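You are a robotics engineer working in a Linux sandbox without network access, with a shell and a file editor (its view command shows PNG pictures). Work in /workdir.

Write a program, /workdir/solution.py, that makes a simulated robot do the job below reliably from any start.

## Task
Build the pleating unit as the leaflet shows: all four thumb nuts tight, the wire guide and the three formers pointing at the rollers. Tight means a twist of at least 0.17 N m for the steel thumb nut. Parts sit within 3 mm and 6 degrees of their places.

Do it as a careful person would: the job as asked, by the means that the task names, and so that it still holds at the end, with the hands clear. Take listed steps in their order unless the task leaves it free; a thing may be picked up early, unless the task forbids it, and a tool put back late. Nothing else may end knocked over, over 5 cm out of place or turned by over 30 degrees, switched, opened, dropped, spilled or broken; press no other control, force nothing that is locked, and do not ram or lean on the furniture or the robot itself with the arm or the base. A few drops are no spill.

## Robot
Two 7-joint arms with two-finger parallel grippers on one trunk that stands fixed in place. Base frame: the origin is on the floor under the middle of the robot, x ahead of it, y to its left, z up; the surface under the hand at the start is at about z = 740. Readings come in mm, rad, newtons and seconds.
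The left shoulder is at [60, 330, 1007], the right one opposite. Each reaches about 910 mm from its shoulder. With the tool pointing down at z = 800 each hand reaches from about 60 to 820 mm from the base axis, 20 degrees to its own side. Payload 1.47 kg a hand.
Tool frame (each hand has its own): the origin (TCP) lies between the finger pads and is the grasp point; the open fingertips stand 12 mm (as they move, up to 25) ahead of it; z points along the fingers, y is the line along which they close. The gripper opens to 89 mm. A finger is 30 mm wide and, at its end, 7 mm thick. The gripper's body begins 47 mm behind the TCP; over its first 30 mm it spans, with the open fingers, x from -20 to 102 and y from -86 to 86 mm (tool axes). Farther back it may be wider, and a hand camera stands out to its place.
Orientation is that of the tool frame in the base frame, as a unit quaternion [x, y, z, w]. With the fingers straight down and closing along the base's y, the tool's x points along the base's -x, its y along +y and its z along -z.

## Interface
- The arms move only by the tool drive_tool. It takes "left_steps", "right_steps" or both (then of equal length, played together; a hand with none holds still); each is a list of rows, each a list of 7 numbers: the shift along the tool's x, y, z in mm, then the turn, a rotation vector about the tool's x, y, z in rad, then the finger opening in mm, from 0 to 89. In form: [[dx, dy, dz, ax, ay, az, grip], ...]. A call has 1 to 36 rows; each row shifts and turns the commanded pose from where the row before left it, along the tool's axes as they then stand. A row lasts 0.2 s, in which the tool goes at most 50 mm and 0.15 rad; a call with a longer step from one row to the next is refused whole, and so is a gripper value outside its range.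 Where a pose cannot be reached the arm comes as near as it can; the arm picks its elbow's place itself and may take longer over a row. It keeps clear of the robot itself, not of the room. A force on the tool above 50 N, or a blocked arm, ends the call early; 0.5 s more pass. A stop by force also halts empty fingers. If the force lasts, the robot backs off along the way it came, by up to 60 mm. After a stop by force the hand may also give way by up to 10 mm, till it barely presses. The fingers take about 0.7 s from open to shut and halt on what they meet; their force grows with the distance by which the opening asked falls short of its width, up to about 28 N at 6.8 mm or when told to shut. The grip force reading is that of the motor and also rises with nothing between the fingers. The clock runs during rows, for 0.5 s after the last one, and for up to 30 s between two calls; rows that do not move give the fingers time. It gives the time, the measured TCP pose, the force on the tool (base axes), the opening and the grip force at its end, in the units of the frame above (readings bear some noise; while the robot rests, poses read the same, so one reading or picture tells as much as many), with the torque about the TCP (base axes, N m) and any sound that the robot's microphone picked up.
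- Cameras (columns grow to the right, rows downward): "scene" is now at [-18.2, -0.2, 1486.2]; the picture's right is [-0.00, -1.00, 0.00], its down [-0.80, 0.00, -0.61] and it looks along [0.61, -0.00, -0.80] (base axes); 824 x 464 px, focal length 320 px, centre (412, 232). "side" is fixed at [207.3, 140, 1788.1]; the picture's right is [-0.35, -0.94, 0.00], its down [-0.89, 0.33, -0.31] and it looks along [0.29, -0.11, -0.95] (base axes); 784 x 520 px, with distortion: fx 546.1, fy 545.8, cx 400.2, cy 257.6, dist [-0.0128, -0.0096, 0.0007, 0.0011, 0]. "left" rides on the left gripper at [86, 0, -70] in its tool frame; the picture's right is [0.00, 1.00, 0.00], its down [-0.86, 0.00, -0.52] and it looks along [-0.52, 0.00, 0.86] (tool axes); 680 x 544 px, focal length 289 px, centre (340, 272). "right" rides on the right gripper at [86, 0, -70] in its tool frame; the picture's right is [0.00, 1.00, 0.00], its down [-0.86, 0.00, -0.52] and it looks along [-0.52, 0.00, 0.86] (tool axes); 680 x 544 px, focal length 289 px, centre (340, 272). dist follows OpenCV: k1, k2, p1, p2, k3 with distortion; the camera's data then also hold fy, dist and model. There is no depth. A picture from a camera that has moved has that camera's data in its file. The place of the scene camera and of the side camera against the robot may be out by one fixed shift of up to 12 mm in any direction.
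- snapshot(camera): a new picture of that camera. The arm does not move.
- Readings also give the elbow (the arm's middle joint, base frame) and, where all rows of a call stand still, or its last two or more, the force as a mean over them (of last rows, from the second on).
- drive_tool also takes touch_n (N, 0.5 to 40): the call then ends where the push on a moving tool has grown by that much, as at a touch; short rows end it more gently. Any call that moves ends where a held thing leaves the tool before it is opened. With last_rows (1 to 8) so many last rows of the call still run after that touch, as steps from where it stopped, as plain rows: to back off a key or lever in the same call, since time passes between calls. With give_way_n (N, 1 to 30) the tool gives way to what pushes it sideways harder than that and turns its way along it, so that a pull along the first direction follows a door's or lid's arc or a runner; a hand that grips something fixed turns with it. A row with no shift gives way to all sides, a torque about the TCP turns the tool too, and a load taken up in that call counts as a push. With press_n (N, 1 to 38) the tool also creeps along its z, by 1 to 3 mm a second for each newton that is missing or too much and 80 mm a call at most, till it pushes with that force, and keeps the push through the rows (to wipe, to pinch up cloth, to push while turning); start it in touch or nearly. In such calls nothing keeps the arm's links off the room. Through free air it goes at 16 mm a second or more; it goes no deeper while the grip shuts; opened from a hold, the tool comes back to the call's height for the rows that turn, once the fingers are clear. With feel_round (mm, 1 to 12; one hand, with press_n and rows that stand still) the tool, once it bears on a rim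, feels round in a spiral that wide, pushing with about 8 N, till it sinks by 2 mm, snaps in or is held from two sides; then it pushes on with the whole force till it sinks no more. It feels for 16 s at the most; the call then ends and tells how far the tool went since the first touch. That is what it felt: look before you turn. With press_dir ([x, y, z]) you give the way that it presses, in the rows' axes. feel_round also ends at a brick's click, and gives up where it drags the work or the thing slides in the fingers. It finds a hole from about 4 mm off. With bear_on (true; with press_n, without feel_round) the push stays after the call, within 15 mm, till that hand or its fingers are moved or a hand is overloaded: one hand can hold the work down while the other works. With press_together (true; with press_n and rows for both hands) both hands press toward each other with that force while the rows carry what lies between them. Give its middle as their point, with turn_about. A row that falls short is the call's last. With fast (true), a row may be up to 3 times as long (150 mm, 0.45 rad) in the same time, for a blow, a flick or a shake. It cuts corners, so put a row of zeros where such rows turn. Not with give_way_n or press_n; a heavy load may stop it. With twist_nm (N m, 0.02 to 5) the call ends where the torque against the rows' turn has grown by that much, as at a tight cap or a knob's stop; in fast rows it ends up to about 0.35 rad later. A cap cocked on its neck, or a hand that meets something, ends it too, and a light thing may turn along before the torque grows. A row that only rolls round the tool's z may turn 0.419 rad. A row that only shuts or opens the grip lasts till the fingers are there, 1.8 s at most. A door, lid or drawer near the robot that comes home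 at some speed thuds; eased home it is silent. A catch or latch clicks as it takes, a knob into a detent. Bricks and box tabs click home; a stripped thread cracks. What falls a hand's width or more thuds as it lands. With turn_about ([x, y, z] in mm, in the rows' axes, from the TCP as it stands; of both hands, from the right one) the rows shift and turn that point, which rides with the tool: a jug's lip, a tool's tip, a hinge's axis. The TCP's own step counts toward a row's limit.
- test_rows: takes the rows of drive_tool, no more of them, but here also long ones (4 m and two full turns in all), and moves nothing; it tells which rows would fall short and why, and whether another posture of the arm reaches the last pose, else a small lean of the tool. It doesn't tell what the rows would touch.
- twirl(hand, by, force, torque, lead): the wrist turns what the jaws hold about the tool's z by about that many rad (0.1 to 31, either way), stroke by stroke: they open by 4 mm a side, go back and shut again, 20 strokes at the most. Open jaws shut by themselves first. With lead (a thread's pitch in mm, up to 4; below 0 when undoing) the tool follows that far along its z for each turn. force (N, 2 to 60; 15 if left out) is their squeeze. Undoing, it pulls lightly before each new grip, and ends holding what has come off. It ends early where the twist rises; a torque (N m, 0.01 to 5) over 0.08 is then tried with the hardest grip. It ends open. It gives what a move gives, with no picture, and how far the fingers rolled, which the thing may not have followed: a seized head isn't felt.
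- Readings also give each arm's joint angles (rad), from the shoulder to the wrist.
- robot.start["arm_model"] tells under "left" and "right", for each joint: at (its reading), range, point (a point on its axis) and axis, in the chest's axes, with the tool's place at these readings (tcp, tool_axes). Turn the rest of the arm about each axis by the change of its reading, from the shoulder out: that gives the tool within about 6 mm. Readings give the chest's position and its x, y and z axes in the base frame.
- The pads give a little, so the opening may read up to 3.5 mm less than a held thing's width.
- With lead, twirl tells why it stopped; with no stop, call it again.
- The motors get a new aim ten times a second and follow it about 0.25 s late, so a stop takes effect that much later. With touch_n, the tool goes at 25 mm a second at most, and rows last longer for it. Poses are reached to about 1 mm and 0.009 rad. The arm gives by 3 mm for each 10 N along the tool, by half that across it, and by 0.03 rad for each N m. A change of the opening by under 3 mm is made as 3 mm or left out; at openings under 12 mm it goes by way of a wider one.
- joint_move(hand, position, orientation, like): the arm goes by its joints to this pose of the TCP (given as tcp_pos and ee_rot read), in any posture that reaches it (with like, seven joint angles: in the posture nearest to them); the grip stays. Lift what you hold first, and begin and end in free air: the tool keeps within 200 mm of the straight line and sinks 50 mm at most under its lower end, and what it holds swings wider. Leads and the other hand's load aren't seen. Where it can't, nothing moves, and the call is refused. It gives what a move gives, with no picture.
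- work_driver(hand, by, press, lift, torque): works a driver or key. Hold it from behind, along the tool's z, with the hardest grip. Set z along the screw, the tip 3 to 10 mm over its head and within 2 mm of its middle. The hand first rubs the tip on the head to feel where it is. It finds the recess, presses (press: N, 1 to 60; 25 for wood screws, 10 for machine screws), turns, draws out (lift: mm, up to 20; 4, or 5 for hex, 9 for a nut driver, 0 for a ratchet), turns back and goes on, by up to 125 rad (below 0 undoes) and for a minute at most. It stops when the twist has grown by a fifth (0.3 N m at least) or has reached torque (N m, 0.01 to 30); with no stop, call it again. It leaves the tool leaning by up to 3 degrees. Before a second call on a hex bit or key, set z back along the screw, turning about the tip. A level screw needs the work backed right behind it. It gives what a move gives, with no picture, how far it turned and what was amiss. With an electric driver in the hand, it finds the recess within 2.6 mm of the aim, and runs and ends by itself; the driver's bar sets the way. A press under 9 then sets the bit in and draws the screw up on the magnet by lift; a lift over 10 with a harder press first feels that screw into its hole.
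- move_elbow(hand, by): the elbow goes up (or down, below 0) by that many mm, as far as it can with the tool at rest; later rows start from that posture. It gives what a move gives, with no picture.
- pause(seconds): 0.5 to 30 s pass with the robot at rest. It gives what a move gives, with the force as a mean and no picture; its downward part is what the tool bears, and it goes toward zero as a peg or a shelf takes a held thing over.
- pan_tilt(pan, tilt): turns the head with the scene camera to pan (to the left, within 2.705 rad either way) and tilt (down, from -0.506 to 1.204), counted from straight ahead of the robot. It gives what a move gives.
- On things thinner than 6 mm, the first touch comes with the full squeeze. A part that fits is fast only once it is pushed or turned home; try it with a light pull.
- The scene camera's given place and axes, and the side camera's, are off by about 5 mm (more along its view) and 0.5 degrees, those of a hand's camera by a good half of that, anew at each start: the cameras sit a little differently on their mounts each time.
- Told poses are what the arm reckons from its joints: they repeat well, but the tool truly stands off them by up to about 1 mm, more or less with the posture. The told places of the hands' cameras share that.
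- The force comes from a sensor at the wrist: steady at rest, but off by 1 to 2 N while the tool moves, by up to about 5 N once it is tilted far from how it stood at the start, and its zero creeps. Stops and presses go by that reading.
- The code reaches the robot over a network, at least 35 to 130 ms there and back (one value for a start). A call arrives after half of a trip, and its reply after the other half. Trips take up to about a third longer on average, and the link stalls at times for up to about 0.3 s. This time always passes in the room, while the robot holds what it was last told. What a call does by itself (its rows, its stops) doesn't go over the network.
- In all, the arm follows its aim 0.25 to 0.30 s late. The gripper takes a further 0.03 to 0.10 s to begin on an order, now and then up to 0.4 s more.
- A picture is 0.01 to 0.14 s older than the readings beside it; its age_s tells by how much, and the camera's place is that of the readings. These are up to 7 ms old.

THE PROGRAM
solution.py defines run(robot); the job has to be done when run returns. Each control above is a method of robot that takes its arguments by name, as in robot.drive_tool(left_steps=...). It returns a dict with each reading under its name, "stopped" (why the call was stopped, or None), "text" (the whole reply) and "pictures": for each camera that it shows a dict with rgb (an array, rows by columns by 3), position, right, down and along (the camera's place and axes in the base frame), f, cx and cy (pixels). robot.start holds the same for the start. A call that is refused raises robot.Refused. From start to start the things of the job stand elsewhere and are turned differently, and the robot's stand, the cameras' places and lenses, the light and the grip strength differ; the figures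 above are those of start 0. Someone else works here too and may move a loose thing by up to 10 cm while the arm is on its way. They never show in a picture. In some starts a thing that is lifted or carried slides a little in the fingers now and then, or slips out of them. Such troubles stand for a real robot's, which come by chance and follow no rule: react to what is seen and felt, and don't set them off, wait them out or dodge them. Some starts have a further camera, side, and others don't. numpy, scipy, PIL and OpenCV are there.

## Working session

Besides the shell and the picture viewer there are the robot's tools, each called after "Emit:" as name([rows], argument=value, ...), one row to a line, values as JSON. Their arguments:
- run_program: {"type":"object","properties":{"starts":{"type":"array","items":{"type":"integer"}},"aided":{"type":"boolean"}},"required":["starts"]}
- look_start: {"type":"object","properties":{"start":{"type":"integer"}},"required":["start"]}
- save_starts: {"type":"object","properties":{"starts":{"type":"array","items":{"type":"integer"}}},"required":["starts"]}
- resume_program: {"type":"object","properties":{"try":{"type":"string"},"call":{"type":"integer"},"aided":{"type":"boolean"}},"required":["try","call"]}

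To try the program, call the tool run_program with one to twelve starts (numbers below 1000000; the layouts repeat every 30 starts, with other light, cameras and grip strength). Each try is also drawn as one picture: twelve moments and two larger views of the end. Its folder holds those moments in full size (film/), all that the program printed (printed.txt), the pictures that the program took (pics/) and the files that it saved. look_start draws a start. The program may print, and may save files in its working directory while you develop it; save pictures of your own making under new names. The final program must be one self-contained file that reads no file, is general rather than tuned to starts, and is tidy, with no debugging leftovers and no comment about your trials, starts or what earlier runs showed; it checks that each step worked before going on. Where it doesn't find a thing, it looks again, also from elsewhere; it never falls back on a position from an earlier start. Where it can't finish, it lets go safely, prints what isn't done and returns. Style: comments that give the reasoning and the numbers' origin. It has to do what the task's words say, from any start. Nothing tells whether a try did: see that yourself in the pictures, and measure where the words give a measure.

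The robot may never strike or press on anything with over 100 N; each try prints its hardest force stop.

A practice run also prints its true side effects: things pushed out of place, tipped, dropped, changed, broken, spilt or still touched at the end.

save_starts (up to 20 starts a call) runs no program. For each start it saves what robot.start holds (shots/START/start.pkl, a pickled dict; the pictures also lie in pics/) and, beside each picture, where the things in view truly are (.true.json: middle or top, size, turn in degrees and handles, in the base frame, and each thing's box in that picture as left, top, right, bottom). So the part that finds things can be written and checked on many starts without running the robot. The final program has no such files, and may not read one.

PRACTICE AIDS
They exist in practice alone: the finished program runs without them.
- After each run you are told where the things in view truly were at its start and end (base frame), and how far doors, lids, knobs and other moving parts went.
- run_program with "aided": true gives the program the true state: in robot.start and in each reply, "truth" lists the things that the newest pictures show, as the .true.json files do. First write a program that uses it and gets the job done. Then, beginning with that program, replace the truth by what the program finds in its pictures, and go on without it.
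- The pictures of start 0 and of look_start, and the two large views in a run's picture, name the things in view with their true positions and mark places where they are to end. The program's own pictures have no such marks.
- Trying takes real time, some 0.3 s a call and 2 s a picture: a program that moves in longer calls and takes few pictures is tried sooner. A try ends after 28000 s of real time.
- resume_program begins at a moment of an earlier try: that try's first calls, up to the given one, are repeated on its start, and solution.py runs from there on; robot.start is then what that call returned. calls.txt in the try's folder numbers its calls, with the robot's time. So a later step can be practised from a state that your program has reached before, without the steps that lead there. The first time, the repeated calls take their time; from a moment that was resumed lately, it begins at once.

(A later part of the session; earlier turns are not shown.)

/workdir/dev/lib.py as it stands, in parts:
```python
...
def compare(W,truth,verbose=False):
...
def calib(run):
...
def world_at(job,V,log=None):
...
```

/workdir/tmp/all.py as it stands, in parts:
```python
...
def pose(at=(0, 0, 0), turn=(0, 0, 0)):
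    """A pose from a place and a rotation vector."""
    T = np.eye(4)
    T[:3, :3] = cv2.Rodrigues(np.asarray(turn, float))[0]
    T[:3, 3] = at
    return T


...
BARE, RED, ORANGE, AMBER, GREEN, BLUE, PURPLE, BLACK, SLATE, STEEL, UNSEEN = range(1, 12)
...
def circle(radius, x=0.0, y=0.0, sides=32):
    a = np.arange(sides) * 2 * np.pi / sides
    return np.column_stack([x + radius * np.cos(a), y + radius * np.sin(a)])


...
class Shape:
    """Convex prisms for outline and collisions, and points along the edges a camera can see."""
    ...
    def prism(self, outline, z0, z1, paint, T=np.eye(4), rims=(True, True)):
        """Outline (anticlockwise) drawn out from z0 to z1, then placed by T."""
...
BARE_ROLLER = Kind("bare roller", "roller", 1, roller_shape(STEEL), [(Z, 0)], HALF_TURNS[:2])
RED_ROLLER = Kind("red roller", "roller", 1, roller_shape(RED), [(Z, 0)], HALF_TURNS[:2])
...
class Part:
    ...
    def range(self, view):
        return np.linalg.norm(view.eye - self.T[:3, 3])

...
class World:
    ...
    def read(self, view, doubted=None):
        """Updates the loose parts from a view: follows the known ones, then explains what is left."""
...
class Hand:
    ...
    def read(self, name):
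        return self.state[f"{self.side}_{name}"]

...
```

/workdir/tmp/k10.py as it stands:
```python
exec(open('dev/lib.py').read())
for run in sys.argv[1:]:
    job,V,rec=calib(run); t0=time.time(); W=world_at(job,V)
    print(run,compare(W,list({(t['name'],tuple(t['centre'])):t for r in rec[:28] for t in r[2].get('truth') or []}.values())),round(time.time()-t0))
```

```bash
cd /workdir && cat src/d_world.py
```

```text
# ---------------------------------------------------------------- the things on the table

LEAFLET = Shape().prism(rectangle(0, 12, -212, 212), 0, 305, STEEL)   # A3 on a board; origin at its foot
LEAFLET_LEAN = 0.52
# The rack's two slots are 68 mm apart and hold a roller's axis 24 mm over the table.
RACK = (Shape().prism(rectangle(-72, 72, -10, 10), 0, 8, STEEL)
        .prism(rectangle(52, 72, -58, 58), 0, 20, STEEL).prism(rectangle(-72, -52, -58, 58), 0, 20, STEEL))
RACK_SLOT, RACK_AXIS = 34.0, 24.0


def find_plate(views):
    """The plate's rough pose: the one big slate-coloured patch in a map made from the views."""
    x, y = np.meshgrid(np.arange(330, 900, 3.0), np.arange(-400, 500, 3.0))
    grid = np.stack([x, y, np.full(x.shape, TABLE + PLATE_TOP)], -1)
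    votes = np.zeros(x.shape)
    for view in views:
        pixels = view.project(grid)
        paint = view.look_up(view.paint, pixels)
        seen = view.inside(pixels) & view.look_up(view.open, pixels)
        votes += seen * ((paint == SLATE) - 1.0 * (paint == BARE))
    mask = cv2.morphologyEx((votes > 0).astype(np.uint8), cv2.MORPH_CLOSE, np.ones((5, 5)))
    count, labels, stats, _ = cv2.connectedComponentsWithStats(cv2.morphologyEx(mask, cv2.MORPH_OPEN, np.ones((9, 9))))
    for k in 1 + np.argsort(-stats[1:count, cv2.CC_STAT_AREA]):
        middle, sides, degrees = cv2.minAreaRect(grid[labels == k][:, :2].astype(np.float32))
        if np.allclose(sorted(sides), 2 * np.array(PLATE_HALF), atol=25):
            yaw = np.radians(degrees + 90 * (sides[0] > sides[1]))
            return pose((*middle, TABLE), wrap(2 * yaw) / 2 * Z)   # the pegs are on the robot's side
    return None


def find_leaflet(views, plate):
    """The leaflet stands behind the plate: white just inside its edges, bare table just outside."""
    along, up = np.linspace(-205, 205, 30), np.linspace(8, 120, 12)
    probes = [np.vstack([np.column_stack([0 * along + min(d, 0), along, 0 * along + max(d, 0)])]
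                        + [np.column_stack([0 * up, 0 * up + s * (210 - d), up]) for s in (-1, 1)])
              for d in (5, -6)]
    grid = np.stack(np.meshgrid(np.arange(150, 330, 3), np.arange(-140, 141, 5), [0]), -1).reshape(-1, 3)
    best = (-np.inf, None)
    for yaw in np.arange(-0.2, 0.201, 0.02):
        lean = pose(turn=yaw * Z) @ pose(turn=LEAFLET_LEAN * Y)
        score = 0
        for probe, wanted in zip(probes, (STEEL, BARE)):
            points = apply(plate, grid[:, None] + apply(lean, probe))
            for view in views:
                pixels = view.project(points)
                score = score + (view.inside(pixels) & view.look_up(view.open & (view.paint == wanted), pixels)).sum(1)
        if score.max() > best[0]:
            best = (score.max(), plate @ shifted(lean, grid[score.argmax()]))
    return best[1]


def calibrate(views, plate):
    """Finds how one hand's camera truly sits, from views of the plate at several turns of the hand.

    The mount is off by about 3 mm and 0.3 degrees, each told pose by a few tenths of a mm.
    Gives the mount, the plate's pose as this arm reckons it, and the median miss in pixels.
    """
    spread = np.r_[[8, 8, 0.05], [4] * 3, [0.008] * 3, np.tile([0.3] * 3 + [0.001] * 3, len(views))]

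    def unpack(x):
        x = x * spread
        T = pose(plate[:3, 3] + (x[0], x[1], 0), rotvec(plate) + x[2] * Z)
        return T, pose(x[3:6], x[6:9]), [pose(d[:3], d[3:]) for d in x[9:].reshape(-1, 6)]

    def misses(x):
        T, mount, slips = unpack(x)
        out = []
        for view, slip, (at, normal, found) in zip(views, slips, matches):
            view.place(mount @ slip)
            out.append(((found - view.project(apply(T, at))) * normal).sum(1))
        return np.concatenate(out)

    def cost(x):
        scale = max(0.3, span / 5)
        miss = misses(x) / scale
        return np.r_[np.sign(miss) * np.sqrt(np.log1p(miss ** 2)) * scale, 0.5 * x]

    x = np.zeros(len(spread))
    for span in (16, 10, 6, 3, 2, 1.5):
        T, mount, slips = unpack(x)
        matches = []
        for view, slip in zip(views, slips):
            view.place(mount @ slip)
            at, along = view.edge_points(PLATE, T)
            if span > 3:     # at first only the outline, which nothing else resembles
                outline = np.max(abs(at[:, :2]) - PLATE_HALF, 1) > -1
                at, along = at[outline], along[outline]
            normal, found, slope = view.match_edges(T, at, along, span)
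            matches.append((at[slope > 8], normal[slope > 8], found[slope > 8]))
        x = least_squares(cost, x, max_nfev=8).x
    T, mount, _ = unpack(x)
    return mount, T, np.median(abs(misses(x)))


@dataclass(eq=False)
class Part:
    kind: Kind
    T: np.ndarray
    propped: bool = False    # it lies on or against something else, so no resting pose fits
    quality: float = 0.0
    view: View = None        # the last view that bore it out
    stamp: int = 0

    def boxes(self):
        return self.kind.shape.boxes(self.T)

    def range(self, view):
        return np.linalg.norm(view.eye - self.T[:3, 3])

    def sureness(self):
        """From afar, or with a free pose, a model fits other things too."""
        return self.quality - 0.1 * self.propped - self.range(self.view) / 1500


class World:
    """What is known of the table: plate, leaflet, rack, the loose parts and the fitted ones."""

    def __init__(self, plate, leaflet):
        self.plate, self.leaflet, self.rack = plate, leaflet, None
        self.rack_range = np.inf     # from how far off the rack's place was seen
        self.loose, self.fitted = [], []
        self.clock = 0
        self.dropped = set()     # kinds of which a part may have fallen over

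    def area(self, margin=0):
        """The table's top, which is 1200 x 840 mm with the plate in its middle."""
        x, y = self.plate[:2, 3]
        return x - 400 + margin, x + 410 - margin, y - 588 + margin, y + 588 - margin

    def floor(self, at):
        on_plate = (abs(apply(inv(self.plate), at)[:2]) < PLATE_HALF).all()
        return TABLE + PLATE_TOP * on_plate

    def on_plate(self, T):
        return self.floor(T[:3, 3]) > TABLE

    def of_kind(self, kind):
        return [p for p in self.loose if p.kind is kind]

    def hiders(self):
        return [(part.kind.shape, part.T) for part in self.fitted]

    def forget(self, part):
        """Drops this sighting. If a later view has borne the part out, that sighting stays."""
        self.loose = [p for p in self.loose if p is not part]

    def obstacles(self, but=None):
        """Boxes round everything, but for one loose part or the loose parts of one kind."""
        boxes = PLATE.boxes(self.plate) + LEAFLET.boxes(self.leaflet)
        if self.rack is not None:
            boxes += RACK.boxes(self.rack)
        parts = [p for p in self.loose if p is not but and p.kind is not but] + self.fitted
        return boxes + [b for p in parts for b in p.boxes()]

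    def read(self, view, doubted=None):
        """Updates the loose parts from a view: follows the known ones, then explains what is left."""
        self.clock += 1
        classes = np.where(view.showing(self.area()), view.paint, UNSEEN).astype(np.uint8)
        classes[view.outline(LEAFLET, self.leaflet, 6)] = UNSEEN
        # What is known to be there is masked only where it shows its own colours: a part may lie in front.
        posts = Shape()
        posts.solids = PLATE.solids[1:]
        face = cv2.erode(view.outline(PLATE, self.plate).astype(np.uint8), np.ones((7, 7))) > 0
        dull = np.isin(classes, (STEEL, BLACK, BARE, SLATE))
        classes[view.outline(posts, self.plate, 2) & dull] = UNSEEN
        classes[view.outline(PLATE, self.plate, 3) & ~face & (classes == STEEL)] = UNSEEN
        for part in self.fitted:
            classes[view.outline(part.kind.shape, part.T, 3) & (dull | (classes == part.kind.paint))] = UNSEEN
        for kind in KINDS:
            if kind is NUT and self.rack is not None:
                classes[view.outline(RACK, self.rack, 2) & (classes == STEEL)] = UNSEEN
            for part in self.of_kind(kind):
                self.follow(view, part, classes, part is doubted)
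            wanted = kind.count - sum(p.kind is kind for p in self.fitted)
            if sum(p.stamp == self.clock for p in self.of_kind(kind)) < wanted:
                self.search(view, kind, classes, len(self.of_kind(kind)) < wanted and kind in self.dropped)
            # More of a kind than there are: the least sure one is something else.
            for part in sorted(self.of_kind(kind), key=Part.sureness, reverse=True)[wanted:]:
                self.loose.remove(part)
            for part in self.of_kind(kind):
                classes[view.outline(kind.shape, part.T, 2)] = UNSEEN
                if kind.family == "roller":
                    self.note_rack(part)

    def note_rack(self, roller):
        """A roller at rack height tells where the rack is: the bare one has the nearer slot."""
        if abs(roller.T[2, 3] - TABLE - RACK_AXIS) < 0.1 and roller.range(roller.view) < self.rack_range:
            self.rack_range = roller.range(roller.view)
            across = roller.T[:3, 1] * np.sign(roller.T[0, 1])
            towards = 1 if roller.kind is BARE_ROLLER else -1
            self.rack = at_height(shifted(roller.T, towards * RACK_SLOT * across), TABLE)

    def judge(self, view, kind, T, propped, classes, spans=(5, 3, 2, 1.5)):
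        """Refines a pose. Gives the part with its quality (0 to 1), and its share in view."""
        guesses = [T]
        if kind.family == "roller" and not propped:
            # It lies on the floor or in the rack. Bare flanks are fainter than their highlights: try close guesses.
            spans = (2.5, 2, 1.5)
            guesses = [pose(view.on_level(view.project(T[:3, 3]), z), (heading(T[:3, 0]) + a) * Z) @ pose(y * Y)
                       for z in (self.floor(T[:3, 3]) + 16, TABLE + RACK_AXIS)
                       for y in (0, -1.7, 1.7, -3.4, 3.4) for a in (0, -0.025, 0.025)]
        spread = (5, 5, 5, 0.15, 0.15, 0.15) if propped else (5, 5, 0, 0, 0, 0.15)
        T, support = max((view.fit(kind.shape, T, spread, spans=spans) for T in guesses), key=lambda fit: fit[1])
        right, _, share = view.agreement(kind.shape, T, classes)
        lowest = kind.shape.corners(T)[:, 2].min()
        in_plate = clearance(kind.shape.boxes(T), PLATE.boxes(self.plate)[:1]) < -8
        # A blade that mirrors the table may leave hardly any colour to see; then the edges must be plain.
        sound = (min(right, support) > 0.4 or support > 0.8) and lowest > TABLE - 4 and not in_plate
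        if propped and kind.turns(T) % 1 == 0 and lowest < self.floor(T[:3, 3]) + 4:
            sound = False        # it is as good as resting, and the resting pose is the surer one
        quality = sound * max((right + support) / 2, support - 0.12)
        return Part(kind, T, propped, quality, view, self.clock), share

    def follow(self, view, part, classes, doubted):
        """Bears a known part out, or forgets it where bare table shows."""
        kind = part.kind
        right, bare, share = view.agreement(kind.shape, part.T, classes)
        if share < 0.5:          # too little to judge by, but it mustn't be taken for another part
            if right > 0.55:
                classes[view.outline(kind.shape, part.T, 4)] = UNSEEN
            return
        there = right > 0.55 and not doubted
        # If it is still there, only a whole view from about as near can better the sighting.
        afresh = not there or share > 0.9 and part.range(view) < 1.15 * part.range(part.view)
        found = [self.judge(view, kind, part.T, part.propped, classes)[0]] if afresh else []
        found = [new for new in found if new.quality > max(0.6, part.quality - (0.1 if there else 0.2))]
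        patch = view.outline(kind.shape, part.T, 4) & (classes == kind.paint)
        if doubted and kind in self.dropped and patch.sum() > 30:      # which way up it lies is judged anew
            found += self.explain(view, kind, classes, np.argwhere(patch).mean(0)[::-1], patch.sum(), True)
        if found:
            new = self.loose[self.loose.index(part)] = self.likeliest(view, found)
            classes[view.outline(kind.shape, new.T, 2)] = UNSEEN
        elif there:
            part.stamp = self.clock
            classes[view.outline(kind.shape, part.T, 3)] = UNSEEN
        elif bare > 0.5 and (kind.paint != STEEL or view.evidence(kind.shape, part.T) < 0):
            self.forget(part)    # seen aslant, steel can take the table's colour, so its edges must be gone too

    def search(self, view, kind, classes, dropped):
        """Tries the kind's poses on each unexplained patch of its colour."""
        mask = (classes == kind.paint).astype(np.uint8)
        if kind.paint in (STEEL, BLACK):     # drop the thin rims that blur draws round other things
            mask = cv2.morphologyEx(cv2.morphologyEx(mask, cv2.MORPH_OPEN, np.ones((3, 3))),
                                    cv2.MORPH_CLOSE, np.ones((3, 3)))
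        else:                                # a blade or tube may cut a block's patch in two
            mask = cv2.morphologyEx(mask, cv2.MORPH_CLOSE, np.ones((9, 9)))
        count, labels, stats, middles = cv2.connectedComponentsWithStats(mask)
        least, most = {"roller": (1500, 16000), "saddle": (500, 6000), "nut": (120, 2500),
                       "former": (60, 2500)}[kind.family]     # mm^2 that such a patch can have
        for k in 1 + np.argsort(-stats[1:count, cv2.CC_STAT_AREA]):
            at = view.on_level(middles[k], TABLE + 15)
            depth = (at - view.eye) @ view.camera[:3, 2]
            area = np.count_nonzero(classes[labels == k] == kind.paint)
            if depth < 520 and least < area * (depth / view.focal) ** 2 < most:
                found = self.explain(view, kind, classes, middles[k], area, dropped)
                if found:
                    new = self.likeliest(view, found)
                    rivals = [p for p in self.loose if p.stamp < self.clock and clearance(p.boxes(), new.boxes()) < -4]
                    if not any(p.quality > new.quality and p.range(p.view) < new.range(view) for p in rivals):
                        self.loose = [p for p in self.loose if p not in rivals] + [new]
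                    classes[view.outline(kind.shape, new.T, 2)] = UNSEEN

    def guesses(self, view, kind, classes, pixel, area, rest, floor):
        """The turns and places at which a resting pose best covers the patch."""
        reach, step = (45, 0.08) if kind.family == "roller" else (16, 0.2)
        lift = (rest @ kind.shape.solids[0].box[0])[:3, 3]
        at = view.on_level(pixel, floor + lift[2])
        halves = any(np.allclose(rest @ twin, HALF_TURNS[1] @ rest, atol=0.01) for twin in kind.twins)
        yaws = [0.0] if kind is NUT and abs(rest[2, 2]) > 0.9 else np.arange(0, np.pi * (2 - halves), step)
        slid = [view.slide(kind.shape, pose(at, yaw * Z) @ shifted(rest, -lift), classes, area, reach) for yaw in yaws]
        best = sorted(slid, key=lambda g: -g[0])[:3 if rest[2, 2] > 0.9 else 16]   # tumbled, its patch says less
        slid = [view.slide(kind.shape, T, classes, area, 6) for _, T in best]
        return [T for score, T in slid if score > 0.25]

    def explain(self, view, kind, classes, pixel, area, dropped):
        """The poses that explain a patch. Only a dropped part can lie otherwise than upright."""
        def judged(poses, propped, spans):
            parts = [self.judge(view, kind, T, propped, classes, spans) for T in poses]
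            return [part for part, share in parts if share > 0.6 and part.quality > 0.62 + 0.1 * part.propped]

        floor = self.floor(view.on_level(pixel, TABLE + 20)) + 5 * (kind.family == "roller")
        rests = kind.rests if kind in self.dropped else kind.rests[:1]
        poses = [T for rest in rests for T in self.guesses(view, kind, classes, pixel, area, rest, floor)]
        found = judged(poses, False, (7, 4, 3, 2, 1.5))
        if dropped and not any(part.quality > 0.85 for part in found):
            poses += [T for rest in rests for T in self.guesses(view, kind, classes, pixel, area, rest, floor + 35)[:1]]
            poses = sorted(poses, key=lambda T: -view.agreement(kind.shape, T, classes)[0])[:8]
            leans = [0 * X] + [s * axis for s in (-0.3, 0.3) for axis in (X, Y, Z)]
            found += judged([T @ pose(turn=lean) for T in poses for lean in leans], True, (12, 8, 5, 3, 2, 1.5))
        return found

    def likeliest(self, view, found):
        """A free pose can always fit a little better than a resting one, so it needs something to lean on."""
        def handicap(part):
            if not part.propped:
                return 0.0
            return 0.05 if clearance(part.boxes(), self.obstacles(but=part.kind)) < 4 else 0.15

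        best = max(p.quality - handicap(p) for p in found)
        close = [p for p in found if p.quality - handicap(p) > best - 0.05]
        return max(close, key=lambda p: view.evidence(p.kind.shape, p.T) * (1 - 3 * handicap(p)))
```

```bash
cd /workdir && (timeout 550 python tmp/k6.py 017_start1 017_start2 017_start3 017_start44 016_start10 016_start16 > tmp/k6.out 2>&1 &) ; timeout 550 python tmp/k10.py 017_start1 017_start2 017_start3 017_start44 016_start10 016_start14 016_start16 016_start27 2>&1 | cut -c1-400; sleep 5; cat tmp/k6.out | cut -c1-200
```

```text
017_start1 n=16 dmed=1.1 qmin=0.78 qmed=0.91  13
017_start2 n=16 dmed=1.1 qmin=0.75 qmed=0.84  14
017_start3 n=16 dmed=1.0 qmin=0.71 qmed=0.87 red roller d=[ 4.37  4.3  -8.  ] a=0.01 rest=0.0 q=0.88 11
017_start44 n=16 dmed=1.4 qmin=0.81 qmed=0.86 red roller d=[ 3.82 -2.   -8.  ] a=0.00 rest=0.0 q=0.91 14
016_start10 n=16 dmed=1.1 qmin=0.79 qmed=0.89  17
016_start14 n=16 dmed=0.9 qmin=0.82 qmed=0.90 red roller d=[ 4.63  0.12 -8.  ] a=0.01 rest=0.0 q=0.89 12
016_start16 n=16 dmed=0.8 qmin=0.70 qmed=0.87 bare roller d=[ 3.83  9.09 -8.  ] a=0.00 rest=0.0 q=0.79 12
016_start27 n=16 dmed=0.5 qmin=0.62 qmed=0.88 purple former d=[-0.01 -3.41  0.  ] a=0.32 rest=0.0 q=0.62 13
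017_start1 104 bare roller -3 True [-1.25  0.28  2.8 ] 0.04 fit 0.7 0.95
017_start1 111 bare roller -3 True [-0.1   0.28 -2.74] 0.01 it 0.57 0.95
017_start1 193 red roller -3 True [-0.52  0.15 -2.78] 0.07 it 0.67 0.98
017_start1 199 red roller 0 True [-0.65 -0.1  -0.29] 0.06 it 0.69 0.95
017_start1 199 red roller -3 True [-0.11  0.35 -2.77] 0.02 it 0.63 0.98
017_start1 205 red roller -3 True [-0.12  0.35 -2.8 ] 0.01 fit 0.6 0.98
017_start1 213 red roller -3 True [-0.74  0.3  -2.78] 0.01 it 0.53 0.98
017_start1 220 red roller -3 True [-1.45  0.36 -3.  ] 0.0 it 0.59 0.97
017_start1 253 red roller 0 True [-0.48  0.05 -0.09] 0.04 it 0.66 0.96
017_start1 253 red roller -3 True [-0.49 -0.05 -0.2 ] 0.06 it 0.65 0.95
017_start1 260 red roller 0 True [-0.77  0.06 -0.24] 0.03 it 0.61 0.95
017_start1 260 red roller -3 True [-0.07  0.32 -2.91] 0.01 it 0.53 0.98
017_start1 270 red roller 0 False [ 0. -0.  0.] 0.0 fit 0.5 0.97
017_start1 270 red roller -3 True [-0.5   0.25 -2.81] 0.05 it 0.61 0.97
017_start1 278 red roller 0 True [-1.19 -0.46  2.62] 0.06 it 0.58 0.91
017_start1 278 red roller -3 True [-1.6   0.26 -3.04] 0.07 it 0.58 0.93
017_start1 286 red roller 0 False [0. 0. 0.] 0.0 it 0.48 0.95
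017_start1 286 red roller -3 True [-0.85  0.32 -2.96] 0.04 fit 0.6 0.95
017_start3 103 bare roller 0 True [ 0.01 -0.52 -2.52] 0.01 it 0.72 0.94
017_start3 103 bare roller -3 True [ 0.01 -0.53 -2.53] 0.01 it 0.72 0.94
017_start3 174 red roller -3 True [-0.08 -0.36 -2.65] 0.02 it 0.72 0.98
017_start3 567 true slide [-1.45 -1.87  0.  ]
017_start44 53 gold saddle grip True [0.37 1.91 0.02] it 0.94 0.95
017_start44 166 black saddle grip True [0.61 2.16 0.09] it 0.94 0.98
017_start44 350 thumb nut grip True [ 0.56  1.71 -0.02] it 0.83 0.97
017_start44 391 thumb nut grip True [ 0.82  1.91 -0.06] it 0.78 0.96
017_start44 466 purple former grip True [0.12 2.12 0.47] it 0.87 0.93
017_start44 545 yellow former grip True [-0.66  1.83  0.37] fit 0.7 0.97
017_start44 567 orange wire guide grip True [-0.72  1.57 -0.04] it 0.71 0.65
016_start16 107 true slide [-1.51  1.24  0.6 ]
016_start16 171 true slide [-0.63  0.29  2.01]
016_start16 195 red roller -3 True [-0.1  -0.16 -2.94] 0.03 it 0.82 0.99
016_start16 208 red roller grip True [ 1.79 -0.8  -0.35] it 0.91 0.99
016_start16 223 red roller grip True [ 1.84 -0.52 -0.31] it 0.81 0.99
016_start16 225 red roller -3 True [ 0.03 -0.46 -3.05] 0.01 it 0.78 0.97
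016_start16 240 red roller grip True [ 1.88 -0.13 -0.36] it 0.91 0.99
016_start16 433 thumb nut grip False [ 0.42 -0.11  0.  ] it 0.39 0.87
016_start16 459 thumb nut grip False [-0.71  0.12  0.  ] it 0.41 0.88
016_start16 485 thumb nut grip False [-0.38 -0.08  0.  ] fit 0.4 0.88
016_start16 511 thumb nut grip False [ 0.13 -0.19  0.  ] it 0.28 0.87
016_start16 537 thumb nut grip False [-0.51  0.39  0.  ] fit 0.31 0.9
016_start16 563 thumb nut grip False [ 0.13 -0.38  0.  ] fit 0.26 0.9
016_start16 589 thumb nut grip False [ 0.66 -0.01  0.  ] it 0.33 0.88
016_start16 615 thumb nut grip False [0.52 0.05 0.  ] it 0.32 0.89
016_start16 641 thumb nut grip False [ 0.58 -0.14  0.  ] it 0.26 0.91
016_start16 667 thumb nut grip False [0.61 0.17 0.  ] fit 0.3 0.89
016_start16 693 thumb nut grip False [ 0.21 -0.1   0.  ] it 0.33 0.87
016_start16 719 thumb nut grip False [0.19 0.13 0.  ]  fit 0.3 0.9
016_start16 745 thumb nut grip False [-0.18  0.53  0.  ] fit 0.4 0.88
016_start16 771 thumb nut grip False [-0.05 -0.23  0.  ] it 0.35 0.88
016_start16 797 thumb nut grip False [0.54 0.39 0.  ] it 0.36 0.88
016_start16 823 thumb nut grip False [0.04 0.32 0.  ] it 0.36 0.89
016_start16 1027 thumb nut grip True [ 1.66  0.83 -0.12] it 0.86 0.96
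('bare roller', 'grip') 6 [ 0.56 -0.25  0.09] [0.52 0.39 0.13]
('bare roller', 0) 7 [-0.03 -0.08 -0.52] [0.03 0.2  0.83]
('black saddle', 'grip') 13 [ 0.1  -0.15 -0.08] [0.48 0.78 0.14]
('black saddle', 0) 12 [ 0.08 -0.01  0.02] [0.15 0.05 0.33]
('blue saddle', 'grip') 17 [ 0.34 -0.15  0.2 ] [0.48 0.39 0.17]
('blue saddle', 0) 14 [-0.02 -0.    0.06] [0.14 0.05 0.15]
('gold saddle', 'grip') 13 [0.18 0.23 0.16] [0.45 0.55 0.16]
('gold saddle', 0) 12 [ 0.07 -0.01 -0.07] [0.17 0.04 0.11]
('green former', 'grip') 7 [ 0.25 -0.27  0.2 ] [0.49 0.52 0.17]
('green former', 0) 7 [-0.1  -0.05  0.01] [0.36 0.06 0.25]
('orange wire guide', 'grip') 8 [-0.47 -0.13  0.02] [0.31 0.78 0.22]
('orange wire guide', 0) 6 [-0.01  0.08 -0.01] [0.22 0.04 0.17]
('purple former', 'grip') 7 [-0.13  0.07  0.19] [0.37 0.9  0.26]
('purple former', 0) 6 [-0.01  0.02 -0.01] [0.14 0.09 0.16]
('red roller', 'grip') 11 [ 0.91 -0.31  0.01] [0.65 0.47 0.27]
('red roller', 0) 18 [-0.28  0.    0.06] [0.41 0.13 0.64]
('thumb nut', 'grip') 74 [ 0.41  0.13 -0.06] [0.45 0.48 0.17]
('thumb nut', 0) 24 [0.01 0.02 0.01] [0.07 0.05 0.07]
('yellow former', 'grip') 8 [-0.    0.26  0.22] [0.62 0.8  0.26]
('yellow former', 0) 6 [ 0.27  0.02 -0.12] [0.22 0.07 0.18]
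```

```bash
cd /workdir && cat dev/lib.py | head -80; cat dev/build.py
```

```text
import glob,pickle,sys,json,time
src=''.join(open(f).read() for f in sorted(glob.glob('/workdir/src/*.py')))
open('/workdir/tmp/all.py','w').write(src)
exec(compile(src,'/workdir/tmp/all.py','exec'))
np.set_printoptions(suppress=True,precision=2,linewidth=200)
def loadv(f,mount=None,tint=None):
    d=pickle.load(open(f,'rb')); p=d['pic']
    if p['rgb'].ndim<3: p['rgb']=cv2.imdecode(p['rgb'],1)
    h=d['cam']; v=View(p,np.array(d['state'][h+'_tcp_pos'],float),d['state'][h+'_opening'],mount,tint); v.truth=d.get('truth'); v.hand=h; v.told=np.array(p['position']); v.state=d['state']
    return v
PAL=np.array([[0,0,0],[190,220,190],[230,0,0],[255,120,0],[230,200,0],[0,150,0],[0,60,255],[150,0,220],[20,20,20],[90,90,140],[255,200,255],[0,0,0]],np.uint8)
def show(ims,cols,out='tmp/a.png',sc=1):
    ims=[np.clip(i,0,255).astype(np.uint8) for i in ims]
    while len(ims)%cols: ims.append(np.zeros_like(ims[0]))
    im=np.vstack([np.hstack(ims[i:i+cols]) for i in range(0,len(ims),cols)])[:,:,::-1]
    cv2.imwrite(out,cv2.resize(im,None,fx=sc,fy=sc,interpolation=cv2.INTER_AREA))
def draw(v,items,sc=1,gain=1):
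    im=np.clip(cv2.resize(v.rgb,None,fx=sc,fy=sc,interpolation=cv2.INTER_CUBIC)*gain,0,255).astype(np.uint8)
    for shape,T in items:
        at,_=v.edge_points(shape,T)
        for u in (v.project(apply(T,at))+.5)*sc-.5: cv2.circle(im,tuple(np.round(u).astype(int).tolist()),1 if sc>2 else 0,(255,0,255),-1)
    return im
NAMES={'gold saddle':GOLD_SADDLE,'black saddle':BLACK_SADDLE,'blue saddle':BLUE_SADDLE,'bare metal roller':BARE_ROLLER,'red rubber roller':RED_ROLLER,'steel thumb nut':NUT,'purple pleat former':PURPLE_FORMER,'green pleat former':GREEN_FORMER,'yellow pleat former':YELLOW_FORMER,'orange wire guide':WIRE_GUIDE}
def truthT(t):
    k=NAMES[t['name']]; T=pose(t['centre'],np.radians(t['yaw'])*Z)
    if k.family=='former': T=at_height(T@pose((0,-19.,0)),t['foot_top_z'][0])
    return k,T
def compare(W,truth,verbose=False):
    left=list(W.loose); out=[]; E=[]
    for t in truth:
        k,T=truthT(t); c=[p for p in left if p.kind is k and distance(p.T,T)<15]
        if not c: out.append(f'MISS {k.name} {T[:2,3]}'); continue
        p=c[0]; left.remove(p); a=0 if k is NUT else min(np.linalg.norm(rotvec(inv(T)@p.T@w)) for w in k.twins); d=distance(p.T,T); E.append((d,p.quality))
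        if verbose or d>4 or a>.08 or p.kind.turns(p.T): out.append(f'{k.name} d={p.T[:3,3]-T[:3,3]} a={a:.2f} rest={p.kind.turns(p.T)} q={p.quality:.2f}')
    out+=[f'EXTRA {p.kind.name} {p.T[:2,3]} q={p.quality:.2f} rest={p.kind.turns(p.T)}' for p in left]
    E=np.array(E); return f'n={len(E)} dmed={np.median(E[:,0]):.1f} qmin={E[:,1].min():.2f} qmed={np.median(E[:,1]):.2f} '+'; '.join(out)
import os
exec(open('/workdir/dev/hook.py').read())
_LOG=sys.stdout
def records(run):
    f=open(f'/workdir/runs/{run}/rec.pkl','rb'); start=pickle.load(f); out=[]
    while True:
        try: out.append(pickle.load(f))
        except EOFError: break
    files=sorted(glob.glob(f'/workdir/runs/{run}/pics/*.png'),key=lambda x:int(os.path.basename(x).split('_')[0])); files=[x for x in files if not os.path.basename(x).startswith('000')]
    snaps=[r for r in out if r[0]=='snapshot']
    assert len(files)==len(snaps),(len(files),len(snaps))
    for r,x in zip(snaps,files): r[2]['file']=x
    return start,out
class Done(BaseException): pass
class Replay:
    replay=True
    class Refused(Exception): pass
    def __init__(s,run,stop=None):
        global _REC
        s.start,s.rec=records(run); s.n=0; s.t=0; s.stop=stop; s.truth={}; _REC=s
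    def __getattr__(s,name):
        def call(**k):
            if s.n>=len(s.rec) or s.n==s.stop: raise Done('end')
            nm,kk,r=s.rec[s.n]
            if nm!=name or set(k)!=set(kk) or kk.get('camera')!=k.get('camera'): raise Done(f'diverged at {s.n}: {nm} vs {name}')
            s.n+=1
            if isinstance(r,str): raise s.Refused(r)
            s.t=r.get('time',s.t)
            for x in r.get('truth') or []: s.truth[x['name'],tuple(x['centre'])]=x
            if name=='snapshot':
                r=dict(r); r['pictures']={c:{**p,'rgb':cv2.imread(r['file'])[:,:,::-1].copy()} for c,p in r['pictures'].items()}
            return r
        return call
def replay(run,stop=None):
    R=Replay(run,stop); job=Job(R)
    try: job.build()
    except Done as e: print('replay:',e)
    return job,R
def snapviews(run,job=None):
    start,rec=records(run); st=dict(start); out={}
    for n,(nm,k,r) in enumerate(rec,1):
        if isinstance(r,str): continue
        if nm=='snapshot':
            h=k['camera']; H=job and [x for x in job.hands if x.side==h][0]
import glob,sys
src=''.join(open(f).read() for f in sorted(glob.glob('/workdir/src/*.py')))
if 'final' in sys.argv:
    src=''.join(l for l in src.splitlines(True) if not l.rstrip().endswith('#D'))
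else:
    src+=open('/workdir/dev/hook.py').read()
    for a in sys.argv[1:]: src+='\n'+a+'\n'
compile(src,'solution.py','exec'); open('/workdir/solution.py','w').write(src); print(len(src.splitlines()),'lines')
```

```bash
cd /workdir && cat src/f_plan.py
```

```text
# ---------------------------------------------------------------- choosing grips

FLOOR_GAP = 2.3              # under the fingers: the arm is off by 1 mm, and so may the part's height be


@dataclass(eq=False)
class Seat:
    """A part's place in the unit, in the plate's frame."""
    kind: Kind
    T: np.ndarray
    entry: float             # how far over its seat the part's underside meets the stud or peg
    name: str


def build_order():
    """The leaflet's steps. Within a step the order is free."""
    ends = {"left": STUD_Y, "right": -STUD_Y}
    crosswise = np.pi / 2 * Z
    base = PLATE_TOP + 0.5       # the face lies that much over the bevelled edge that pictures show

    def saddles(kind, foot, height):
        return [Seat(kind, pose((NIP_X, y, base + foot + height / 2), crosswise),
                     STUD_TOP - base - foot, f"{side} {kind.name}") for side, y in ends.items()]

    def roller(kind, axis):
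        # The journals (10 mm thick) have to pass between the studs from their tops on.
        return [Seat(kind, pose((NIP_X, 0, base + axis), crosswise), STUD_TOP - base - axis + 5, kind.name)]

    nuts = [Seat(NUT, pose((x, y, base + 77)), STUD_TOP - base - 70, f"{row} {side} thumb nut")
            for row, x in zip(("near", "far"), STUD_X) for side, y in ends.items()]
    formers = [[Seat(kind, pose((PEG_X, y, base), -crosswise), PEG_TOP - base, kind.name)]
               for kind, y in ((PURPLE_FORMER, -66), (GREEN_FORMER, -22), (YELLOW_FORMER, 22), (WIRE_GUIDE, 66))]
    return [saddles(GOLD_SADDLE, 0, 22), roller(BARE_ROLLER, 22), saddles(BLACK_SADDLE, 22, 32),
            roller(RED_ROLLER, 54), saddles(BLUE_SADDLE, 54, 16), nuts, *formers]


@dataclass
class Grip:
    G: np.ndarray            # the tool's pose in the part's frame
    width: float
    cost: float
    square: bool             # the pads lie flat on the part, so its pose in the hand is known


def grips_for(kind):
    """All ways to pinch a kind's main solid: closing axis, lean about it, depth and sideways offset."""
    centre, half = kind.shape.solids[0].box
    half = abs(centre[:3, :3]) @ half
    closing = {"saddle": ((0, 0), (1, 1.5), (2, 1.5)), "former": ((0, 0), (1, 1.5), (2, 1.5)),
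               "roller": ((1, 0),), "nut": ((0, 0),)}[kind.family]
    asides = (0,) if kind.family == "roller" else (0, -7, 7, -11, 11, *{"nut": [15], "saddle": [-20, 20]}.get(kind.family, []))
    grips = []
    for axis, cost in closing:
        width = 2 * half[axis] + (kind.family == "former" and axis == 2) * 3
        # Points of the pinched face; on a round part, of the line that the pads touch.
        extent = half * (np.arange(3) != axis) * {"nut": (0, 0, 1), "roller": (1, 0, 0)}.get(kind.family, 1)
        face = np.stack(np.meshgrid(*(np.linspace(-e, e, int(e) + 1) for e in extent)), -1).reshape(-1, 3)
        home = -Z if axis != 2 else -X
        for y in (np.eye(3)[axis], -np.eye(3)[axis]):
            for lean in np.radians(np.arange(-180, 180, 7.5)):
                z = pose(turn=lean * y)[:3, :3] @ home
                x = np.cross(y, z)
                # Leant far, a finger's corner would meet the table unless the finger is set aside.
                for aside in asides:
                    under = face[abs(face @ x - aside) < 13]
                    if not len(under):
                        continue
                    first = (under @ z).min()
                    # Depth of the pads past the first point they cover. 13 mm holds well.
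                    for depth in (11, 9, 7, 5, 4) if kind.family == "roller" else (18, 13, 11, 9, 7):
                        at = centre[:3, 3] + aside * x + (first + depth - tip_reach(width)) * z
                        price = cost + 0.008 * aside ** 2 + 0.15 * max(0, 13 - depth) + 0.01 * abs(18 - depth)
                        if kind.family == "roller" and depth < 9:      # only good for fetching it nearer
                            price += 3
                        G = pose_of_axes(at, x, y, z)
                        grips.append(Grip(G, width, price, True))
                        if kind.family in ("former", "saddle") and depth == 13 and width < 40 and abs(aside) != 7:
                            # Far away, a lean across the pads may be the only one that gains reach.
                            pads = pose((0, 0, tip_reach(width) - 6))
                            grips += [Grip(G @ pads @ pose(turn=roll * X) @ inv(pads), width, price + 3 + 8 * abs(roll), False)
                                      for roll in (-0.39, -0.26, -0.13, 0.13, 0.26, 0.39)]
    return grips


def same_poses(kind, T):
    """The poses that a round part at T may as well be taken to have."""
    if kind is NUT:
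        return [T @ pose(turn=a * Z) for a in np.arange(0, np.pi, np.pi / 12)]
    if kind.family == "roller":
        return [T @ pose(turn=a * X) for a in np.radians(np.arange(-45, 46, 3.75))]
    return [T]


def nearest_twin(kind, T, other):
    """The pose that looks the same as T and is turned least against the other."""
    T = min((T @ twin for twin in kind.twins), key=lambda T: angle(T, other))
    if kind.family in ("nut", "roller"):
        a, b = (P[:3, 2 if kind is NUT else 0] for P in (other, T))
        if a @ b > 0.5:
            T = shifted(pose(turn=np.cross(a, b)) @ shifted(other, -other[:3, 3]), T[:3, 3])
    return T


@dataclass
class Plan:
    hand: Hand
    part: Part
    grip: Grip
    G: np.ndarray            # the tool's pose in the frame of the part as it lies
    opening: float           # of the fingers on their way in
    cost: float
    seat: Seat = None        # where it goes: a seat, or a spot on the table
    goal: np.ndarray = None  # the tool's pose there, for a seat in the plate's frame
    drop: float = 0.0        # how far over its place the part has to be let go

    @property
    def seated(self):
        """The part's pose in its seat, in the plate's frame."""
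        return self.goal @ inv(self.G)


class Planner:
    def __init__(self, world, hands):
        self.world, self.hands = world, hands
        self.grips = {kind.name: grips_for(kind) for kind in KINDS}
        self.failed = []         # (hand, tool pose) of grips that didn't work

    def room(self, tool, openings, obstacles, floor):
        """Least gap round the hand, down at the part and on its straight way there."""
        if min(lowest(tool, opening) for opening in openings) < floor + FLOOR_GAP:
            return -1.0
        gap = clearance([b for opening in openings for b in hand_boxes(tool, opening)], obstacles)
        if gap > 0:
            way = [b for back in (20, 45, 75, 110) for b in hand_boxes(tool @ pose((0, 0, -back)), max(openings))]
            gap = min(gap, clearance(way, obstacles))
        return gap

    def pick_room(self, plan):
        """Least gap to other things. It is below 0 too if the hand would meet the part before the pads do."""
        part, grip, tool = plan.part, plan.grip, plan.part.T @ plan.G
        if part.kind.family == "former" and clearance(hand_boxes(tool, grip.width + 5), part.boxes()[1:]) < 0:
            return -1.0
        if not grip.square and clearance(hand_boxes(tool, plan.opening), part.boxes()) < 1.5:
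            return -1.0
        return self.room(tool, (grip.width, plan.opening), self.world.obstacles(but=part), self.world.floor(part.T[:3, 3]))

    def picks(self, part, hands=None):
        """Ways to take the part up, cheapest first; room round the hand isn't checked yet."""
        grips = self.grips[part.kind.name]
        G = np.array([g.G for g in grips])
        plans = []
        for T in same_poses(part.kind, part.T):
            tools = T @ G
            lean = np.arccos(np.clip(-tools[:, 2, 2], -1, 1))
            # The camera stands out on the tool's +x side and mustn't be leant toward the table.
            usable = (lean < 1.2) & (tools[:, 2, 0] > -0.5) & ((abs(tools[:, 2, 1]) < 0.4) | (part.kind.family == "roller"))
            for i in np.flatnonzero(usable):
                if lowest(tools[i], grips[i].width) < TABLE + FLOOR_GAP:
                    continue
                own_lean = np.arccos(np.clip(-grips[i].G[2, 2], -1, 1))
                if part.kind.family == "roller" and own_lean > 0.55:
                    continue
                for hand in hands or self.hands:
                    if hand.spare_reach(tools[i]) > 5:
                        cost = grips[i].cost + 3 * lean[i] + 3 * own_lean * (part.kind.family == "roller")
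                        cost += 0.15 * abs(hand.last_joint(tools[i])) + 0.3 * (hand.spare_reach(tools[i]) < 20)
                        cost += 2 * sum(h is hand and distance(F, tools[i]) < 12 and angle(F, tools[i]) < 0.3
                                        for h, F in self.failed)
                        plans.append(Plan(hand, part, grips[i], inv(part.T) @ tools[i], 0, cost))
        return sorted(plans, key=lambda p: p.cost)

    def can_pick(self, plan):
        tool = plan.part.T @ plan.G
        return plan.hand.reaches(tool) and plan.hand.reaches(backed_off(tool)) and self.has_room(plan)

    def has_room(self, plan):
        """Also sets the opening: as wide as there is room for."""
        for spare, needed in ((18, 4.0), (11, 2.5), (7, 1.5)):
            plan.opening = min(WIDE, plan.grip.width + spare)
            if self.pick_room(plan) > needed:
                return True
        return False

    def can_seat(self, plan, seat):
        """Checks that the hand can bring the part to the seat in this grip, and notes how."""
        kind, hand, grip = seat.kind, plan.hand, plan.grip
        if not grip.square:
            return False
        if kind is NUT:      # it is turned about the tool's z, so it must be held on that axis
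            if np.linalg.norm(grip.G[:2, 3]) > 0.1 or grip.G[2, 2] > -0.999:
                return False
            goals = [seat.T @ pose(turn=a * Z) @ grip.G for a in (np.pi / 2, -np.pi / 2)]
            goals = [g for g in goals if g[0, 0] > 0]
        else:
            goals = [seat.T @ twin @ grip.G for twin in kind.twins]
        plate, obstacles = self.world.plate, self.world.obstacles(but=plan.part)
        fallen = [p for p in self.world.loose if p is not plan.part and self.world.on_plate(p.T)]
        if clearance(kind.shape.boxes(plate @ seat.T), [b for p in fallen for b in p.boxes()]) < 0:
            return False
        for goal in sorted(goals, key=lambda g: abs(hand.last_joint(plate @ g))):
            tool = plate @ goal
            if tool[2, 2] > -0.85 or not (hand.reaches(tool) and hand.reaches(shifted(tool, (seat.entry + 14) * Z))):
                continue
            # A saddle slides down its studs by itself, so it may be let go a little early.
            for drop in range(0, 13, 2) if kind.family == "saddle" else (0,):
                if self.room(shifted(tool, drop * Z), (grip.width + 7,), obstacles, TABLE + PLATE_TOP) > 1.2:
                    plan.seat, plan.goal, plan.drop = seat, goal, drop
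                    return True
        return False

    def direct(self, parts, seats, hands=None):
        """The best way to take one of the parts straight to one of the seats, or None."""
        best, tried = None, {}
        for plan in sorted((p for part in parts for p in self.picks(part, hands)), key=lambda p: p.cost):
            if plan.cost > (best.cost if best else 3.6):
                break
            key = (plan.hand.side, id(plan.grip))
            if key not in tried:
                near = sorted(seats, key=lambda s: -plan.hand.sign * s.T[1, 3])
                tried[key] = any(self.can_seat(plan, seat) for seat in near) and (plan.seat, plan.goal, plan.drop)
            if tried[key] and self.can_pick(plan):
                plan.seat, plan.goal, plan.drop = tried[key]
                plan.cost += 0.1 * plan.drop + 0.4 * (plan.opening < min(WIDE, plan.grip.width + 12))
                if best is None or plan.cost < best.cost:
                    best = plan
        return best

    def spots(self, part, towards):
        """Free places on the table in easy reach, the roomiest and nearest first."""
        x0, x1, y0, y1 = self.world.area(90)
        x, y = np.meshgrid(np.arange(max(x0, 340), 640, 25), np.arange(max(y0, -430), min(y1, 430), 25))
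        grid = np.column_stack([x.ravel(), y.ravel(), np.full(x.size, TABLE + 8)])
        free = np.min([np.linalg.norm(np.maximum(abs(apply(inv(B), grid)) - half, 0), axis=1)
                       for B, half in self.world.obstacles(but=part)], 0)
        size = np.linalg.norm(part.kind.shape.corners(np.eye(4))[:, :2], axis=1).max()
        cost = (np.linalg.norm(grid - towards, axis=1) + 0.3 * np.linalg.norm(grid - part.T[:3, 3], axis=1)
                - 6 * np.minimum(free - size, 35))
        order = [i for i in np.argsort(cost) if free[i] > min(size, 60) + 8]
        kept = []
        for i in order:
            if all(np.linalg.norm(grid[i] - k) > 45 for k in kept):
                kept.append(grid[i] * (1, 1, 0) + TABLE * Z)
        return kept

    def put_downs(self, plan, rest, towards):
        """Poses of the part on the table, resting that way, that this grip allows."""
        part, hand, shape = plan.part, plan.hand, plan.part.kind.shape
        obstacles = self.world.obstacles(but=part)
        yaws = np.arange(0, 2 * np.pi, np.pi / 6)
        for spot in self.spots(part, towards):
            poses = [pose(spot, yaw * Z) @ rest for yaw in yaws]
            for T in sorted(poses, key=lambda T: abs(hand.last_joint(T @ plan.G))):
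                tool = shifted(T @ plan.G, plan.drop * Z)
                if not (hand.reaches(tool) and hand.reaches(backed_off(tool))):
                    continue
                gap = self.room(tool, (plan.grip.width, min(WIDE, plan.grip.width + 14)), obstacles, TABLE - 1)
                if gap > 10 and clearance(shape.boxes(T), obstacles) > 12:
                    yield T

    def turnings(self, parts, turns):
        """Picks after which a part can be set down that many regrips from upright, each with that rest."""
        found = []
        for part in (p for p in parts if p.kind.turns(p.T) > turns - 1):     # never farther from upright
            kind = part.kind
            rests = [resting(kind.shape, up) for up, t in kind.all_ups if t == turns]
            for plan in self.picks(part):
                if (kind.family, turns) in (("roller", 0), ("nut", 1)):      # a round part rests on any side
                    up = -plan.G[:3, 2] * ((1, 1, 0) if kind is NUT else (0, 1, 1))
                    rests = [resting(kind.shape, up)] if np.linalg.norm(up) > 0.35 else []
                for rest in rests:
                    tool = rest @ plan.G
                    drop = max(0, FLOOR_GAP - 0.5 - lowest(tool, plan.grip.width))
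                    # A nut is too small for the fingers to clear the table both before and after a quarter turn.
                    if tool[2, 2] < -0.35 and abs(tool[2, 1]) < 0.4 and drop <= 10 * (kind is NUT):
                        cost = plan.cost + 4 * np.arccos(min(1, -tool[2, 2])) ** 2 + 0.5 * drop
                        found.append((cost, plan, rest, drop))
        for _, plan, rest, drop in sorted(found, key=lambda f: f[0]):
            if self.can_pick(plan):
                plan.drop = drop
                yield plan, rest

    def relay(self, parts, seats):
        """A way to set a part down where it can be taken to a seat from, or at least nearer to upright."""
        towards = min(((self.world.plate @ s.T)[:3, 3] for s in seats),
                      key=lambda at: np.linalg.norm(at - parts[0].T[:3, 3]))
        towards = np.array([towards[0] - 180, 0.6 * towards[1], TABLE])
        for turns in (0, 1, 2):
            for plan, rest in islice(self.turnings(parts, turns), 8):
                for T in islice(self.put_downs(plan, rest, towards), 24):
                    # A part never lands exactly as meant, so the next move must allow for 0.1 rad either way.
                    landings = [pose(T[:3, 3], turn * Z) @ shifted(T, -T[:3, 3]) for turn in (-0.1, 0.1)]
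                    if all(self.leads_on(plan.part, landing, seats, turns) for landing in landings):
                        plan.goal = shifted(T @ plan.G, plan.drop * Z)
                        return plan
        return None

    def leads_on(self, part, T, seats, turns):
        """Whether the part, if it lay at T, could be taken to a seat or turned nearer to upright."""
        lying, part.T = part.T, T
        try:
            if turns:
                return any(next(self.turnings([part], fewer), None) for fewer in range(turns))
            plan = self.direct([part], seats)
            return plan is not None and plan.cost < 2.2
        finally:
            part.T = lying


def backed_off(tool):
    """The pose on the tool's own axis from which the hand looks at a part and travels."""
    return tool @ pose((0, 0, -np.clip((TRAVEL - tool[2, 3]) / -tool[2, 2], 0, 150)))
```

```bash
cd /workdir && cat > tmp/k28.py <<'E'
exec(open('dev/lib.py').read())
def shape(paint,junction):
    s,ax=Shape(step=4.0,long=True),pose(turn=np.pi/2*Y)
    s.prism(circle(16),-84.2,84.2,paint,ax)
    for radius,a,b in ((8,84.2,103),(5,103,124)):
        s.prism(circle(radius),a,b,STEEL,ax,rims=(junction,True)); s.prism(circle(radius),-b,-a,STEEL,ax,rims=(True,junction))
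    return s
for run in sys.argv[1:]:
    job,V,rec=calib(run)
    truth=list({(t['name'],tuple(t['centre'])):t for r in rec[:28] for t in r[2].get('truth') or []}.values())
    for j in (False,True):
        RED_ROLLER.shape=shape(RED,j); BARE_ROLLER.shape=shape(STEEL,j)
        W=world_at(job,V)
        print(run,j,compare(W,[t for t in truth]),'rack',None if W.rack is None else W.rack[:2,3],[ (p.kind.name[:4],round(p.range(p.view)),round(p.quality,2)) for p in W.loose if p.kind.family=='roller'])
E
(timeout 550 python tmp/k28.py 017_start3 017_start44 > tmp/o1 2>&1 &); timeout 550 python tmp/k28.py 016_start14 016_start16 ; sleep 8; cat tmp/o1
```

```text
016_start14 False n=16 dmed=0.7 qmin=0.82 qmed=0.90  rack [701.55 291.71] [('red ', 364, np.float64(0.9)), ('bare', 384, np.float64(0.85))]
016_start14 True n=16 dmed=0.9 qmin=0.82 qmed=0.90 red roller d=[ 4.63  0.12 -8.  ] a=0.01 rest=0.0 q=0.89 rack [701.54 291.69] [('red ', 372, np.float64(0.89)), ('bare', 383, np.float64(0.83))]
016_start16 False n=16 dmed=0.8 qmin=0.70 qmed=0.87  rack [708.43 379.07] [('red ', 390, np.float64(0.88)), ('bare', 423, np.float64(0.83))]
016_start16 True n=16 dmed=0.8 qmin=0.70 qmed=0.87 bare roller d=[ 3.83  9.09 -8.  ] a=0.00 rest=0.0 q=0.79 rack [708.44 379.16] [('red ', 390, np.float64(0.85)), ('bare', 434, np.float64(0.79))]
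017_start3 False n=16 dmed=0.9 qmin=0.71 qmed=0.88  rack [712.74 463.59] [('red ', 447, np.float64(0.88)), ('bare', 417, np.float64(0.84))]
017_start3 True n=16 dmed=1.0 qmin=0.71 qmed=0.87 red roller d=[ 4.37  4.3  -8.  ] a=0.01 rest=0.0 q=0.88 rack [712.52 463.66] [('red ', 456, np.float64(0.88)), ('bare', 417, np.float64(0.81))]
017_start44 False n=16 dmed=1.4 qmin=0.81 qmed=0.86 red roller d=[ 3.81 -1.74 -8.  ] a=0.00 rest=0.0 q=0.91 rack [700.85 289.83] [('red ', 373, np.float64(0.91)), ('bare', 384, np.float64(0.86))]
017_start44 True n=16 dmed=1.4 qmin=0.81 qmed=0.86 red roller d=[ 3.82 -2.   -8.  ] a=0.00 rest=0.0 q=0.91 rack [700.85 289.78] [('red ', 373, np.float64(0.91)), ('bare', 382, np.float64(0.83))]
```

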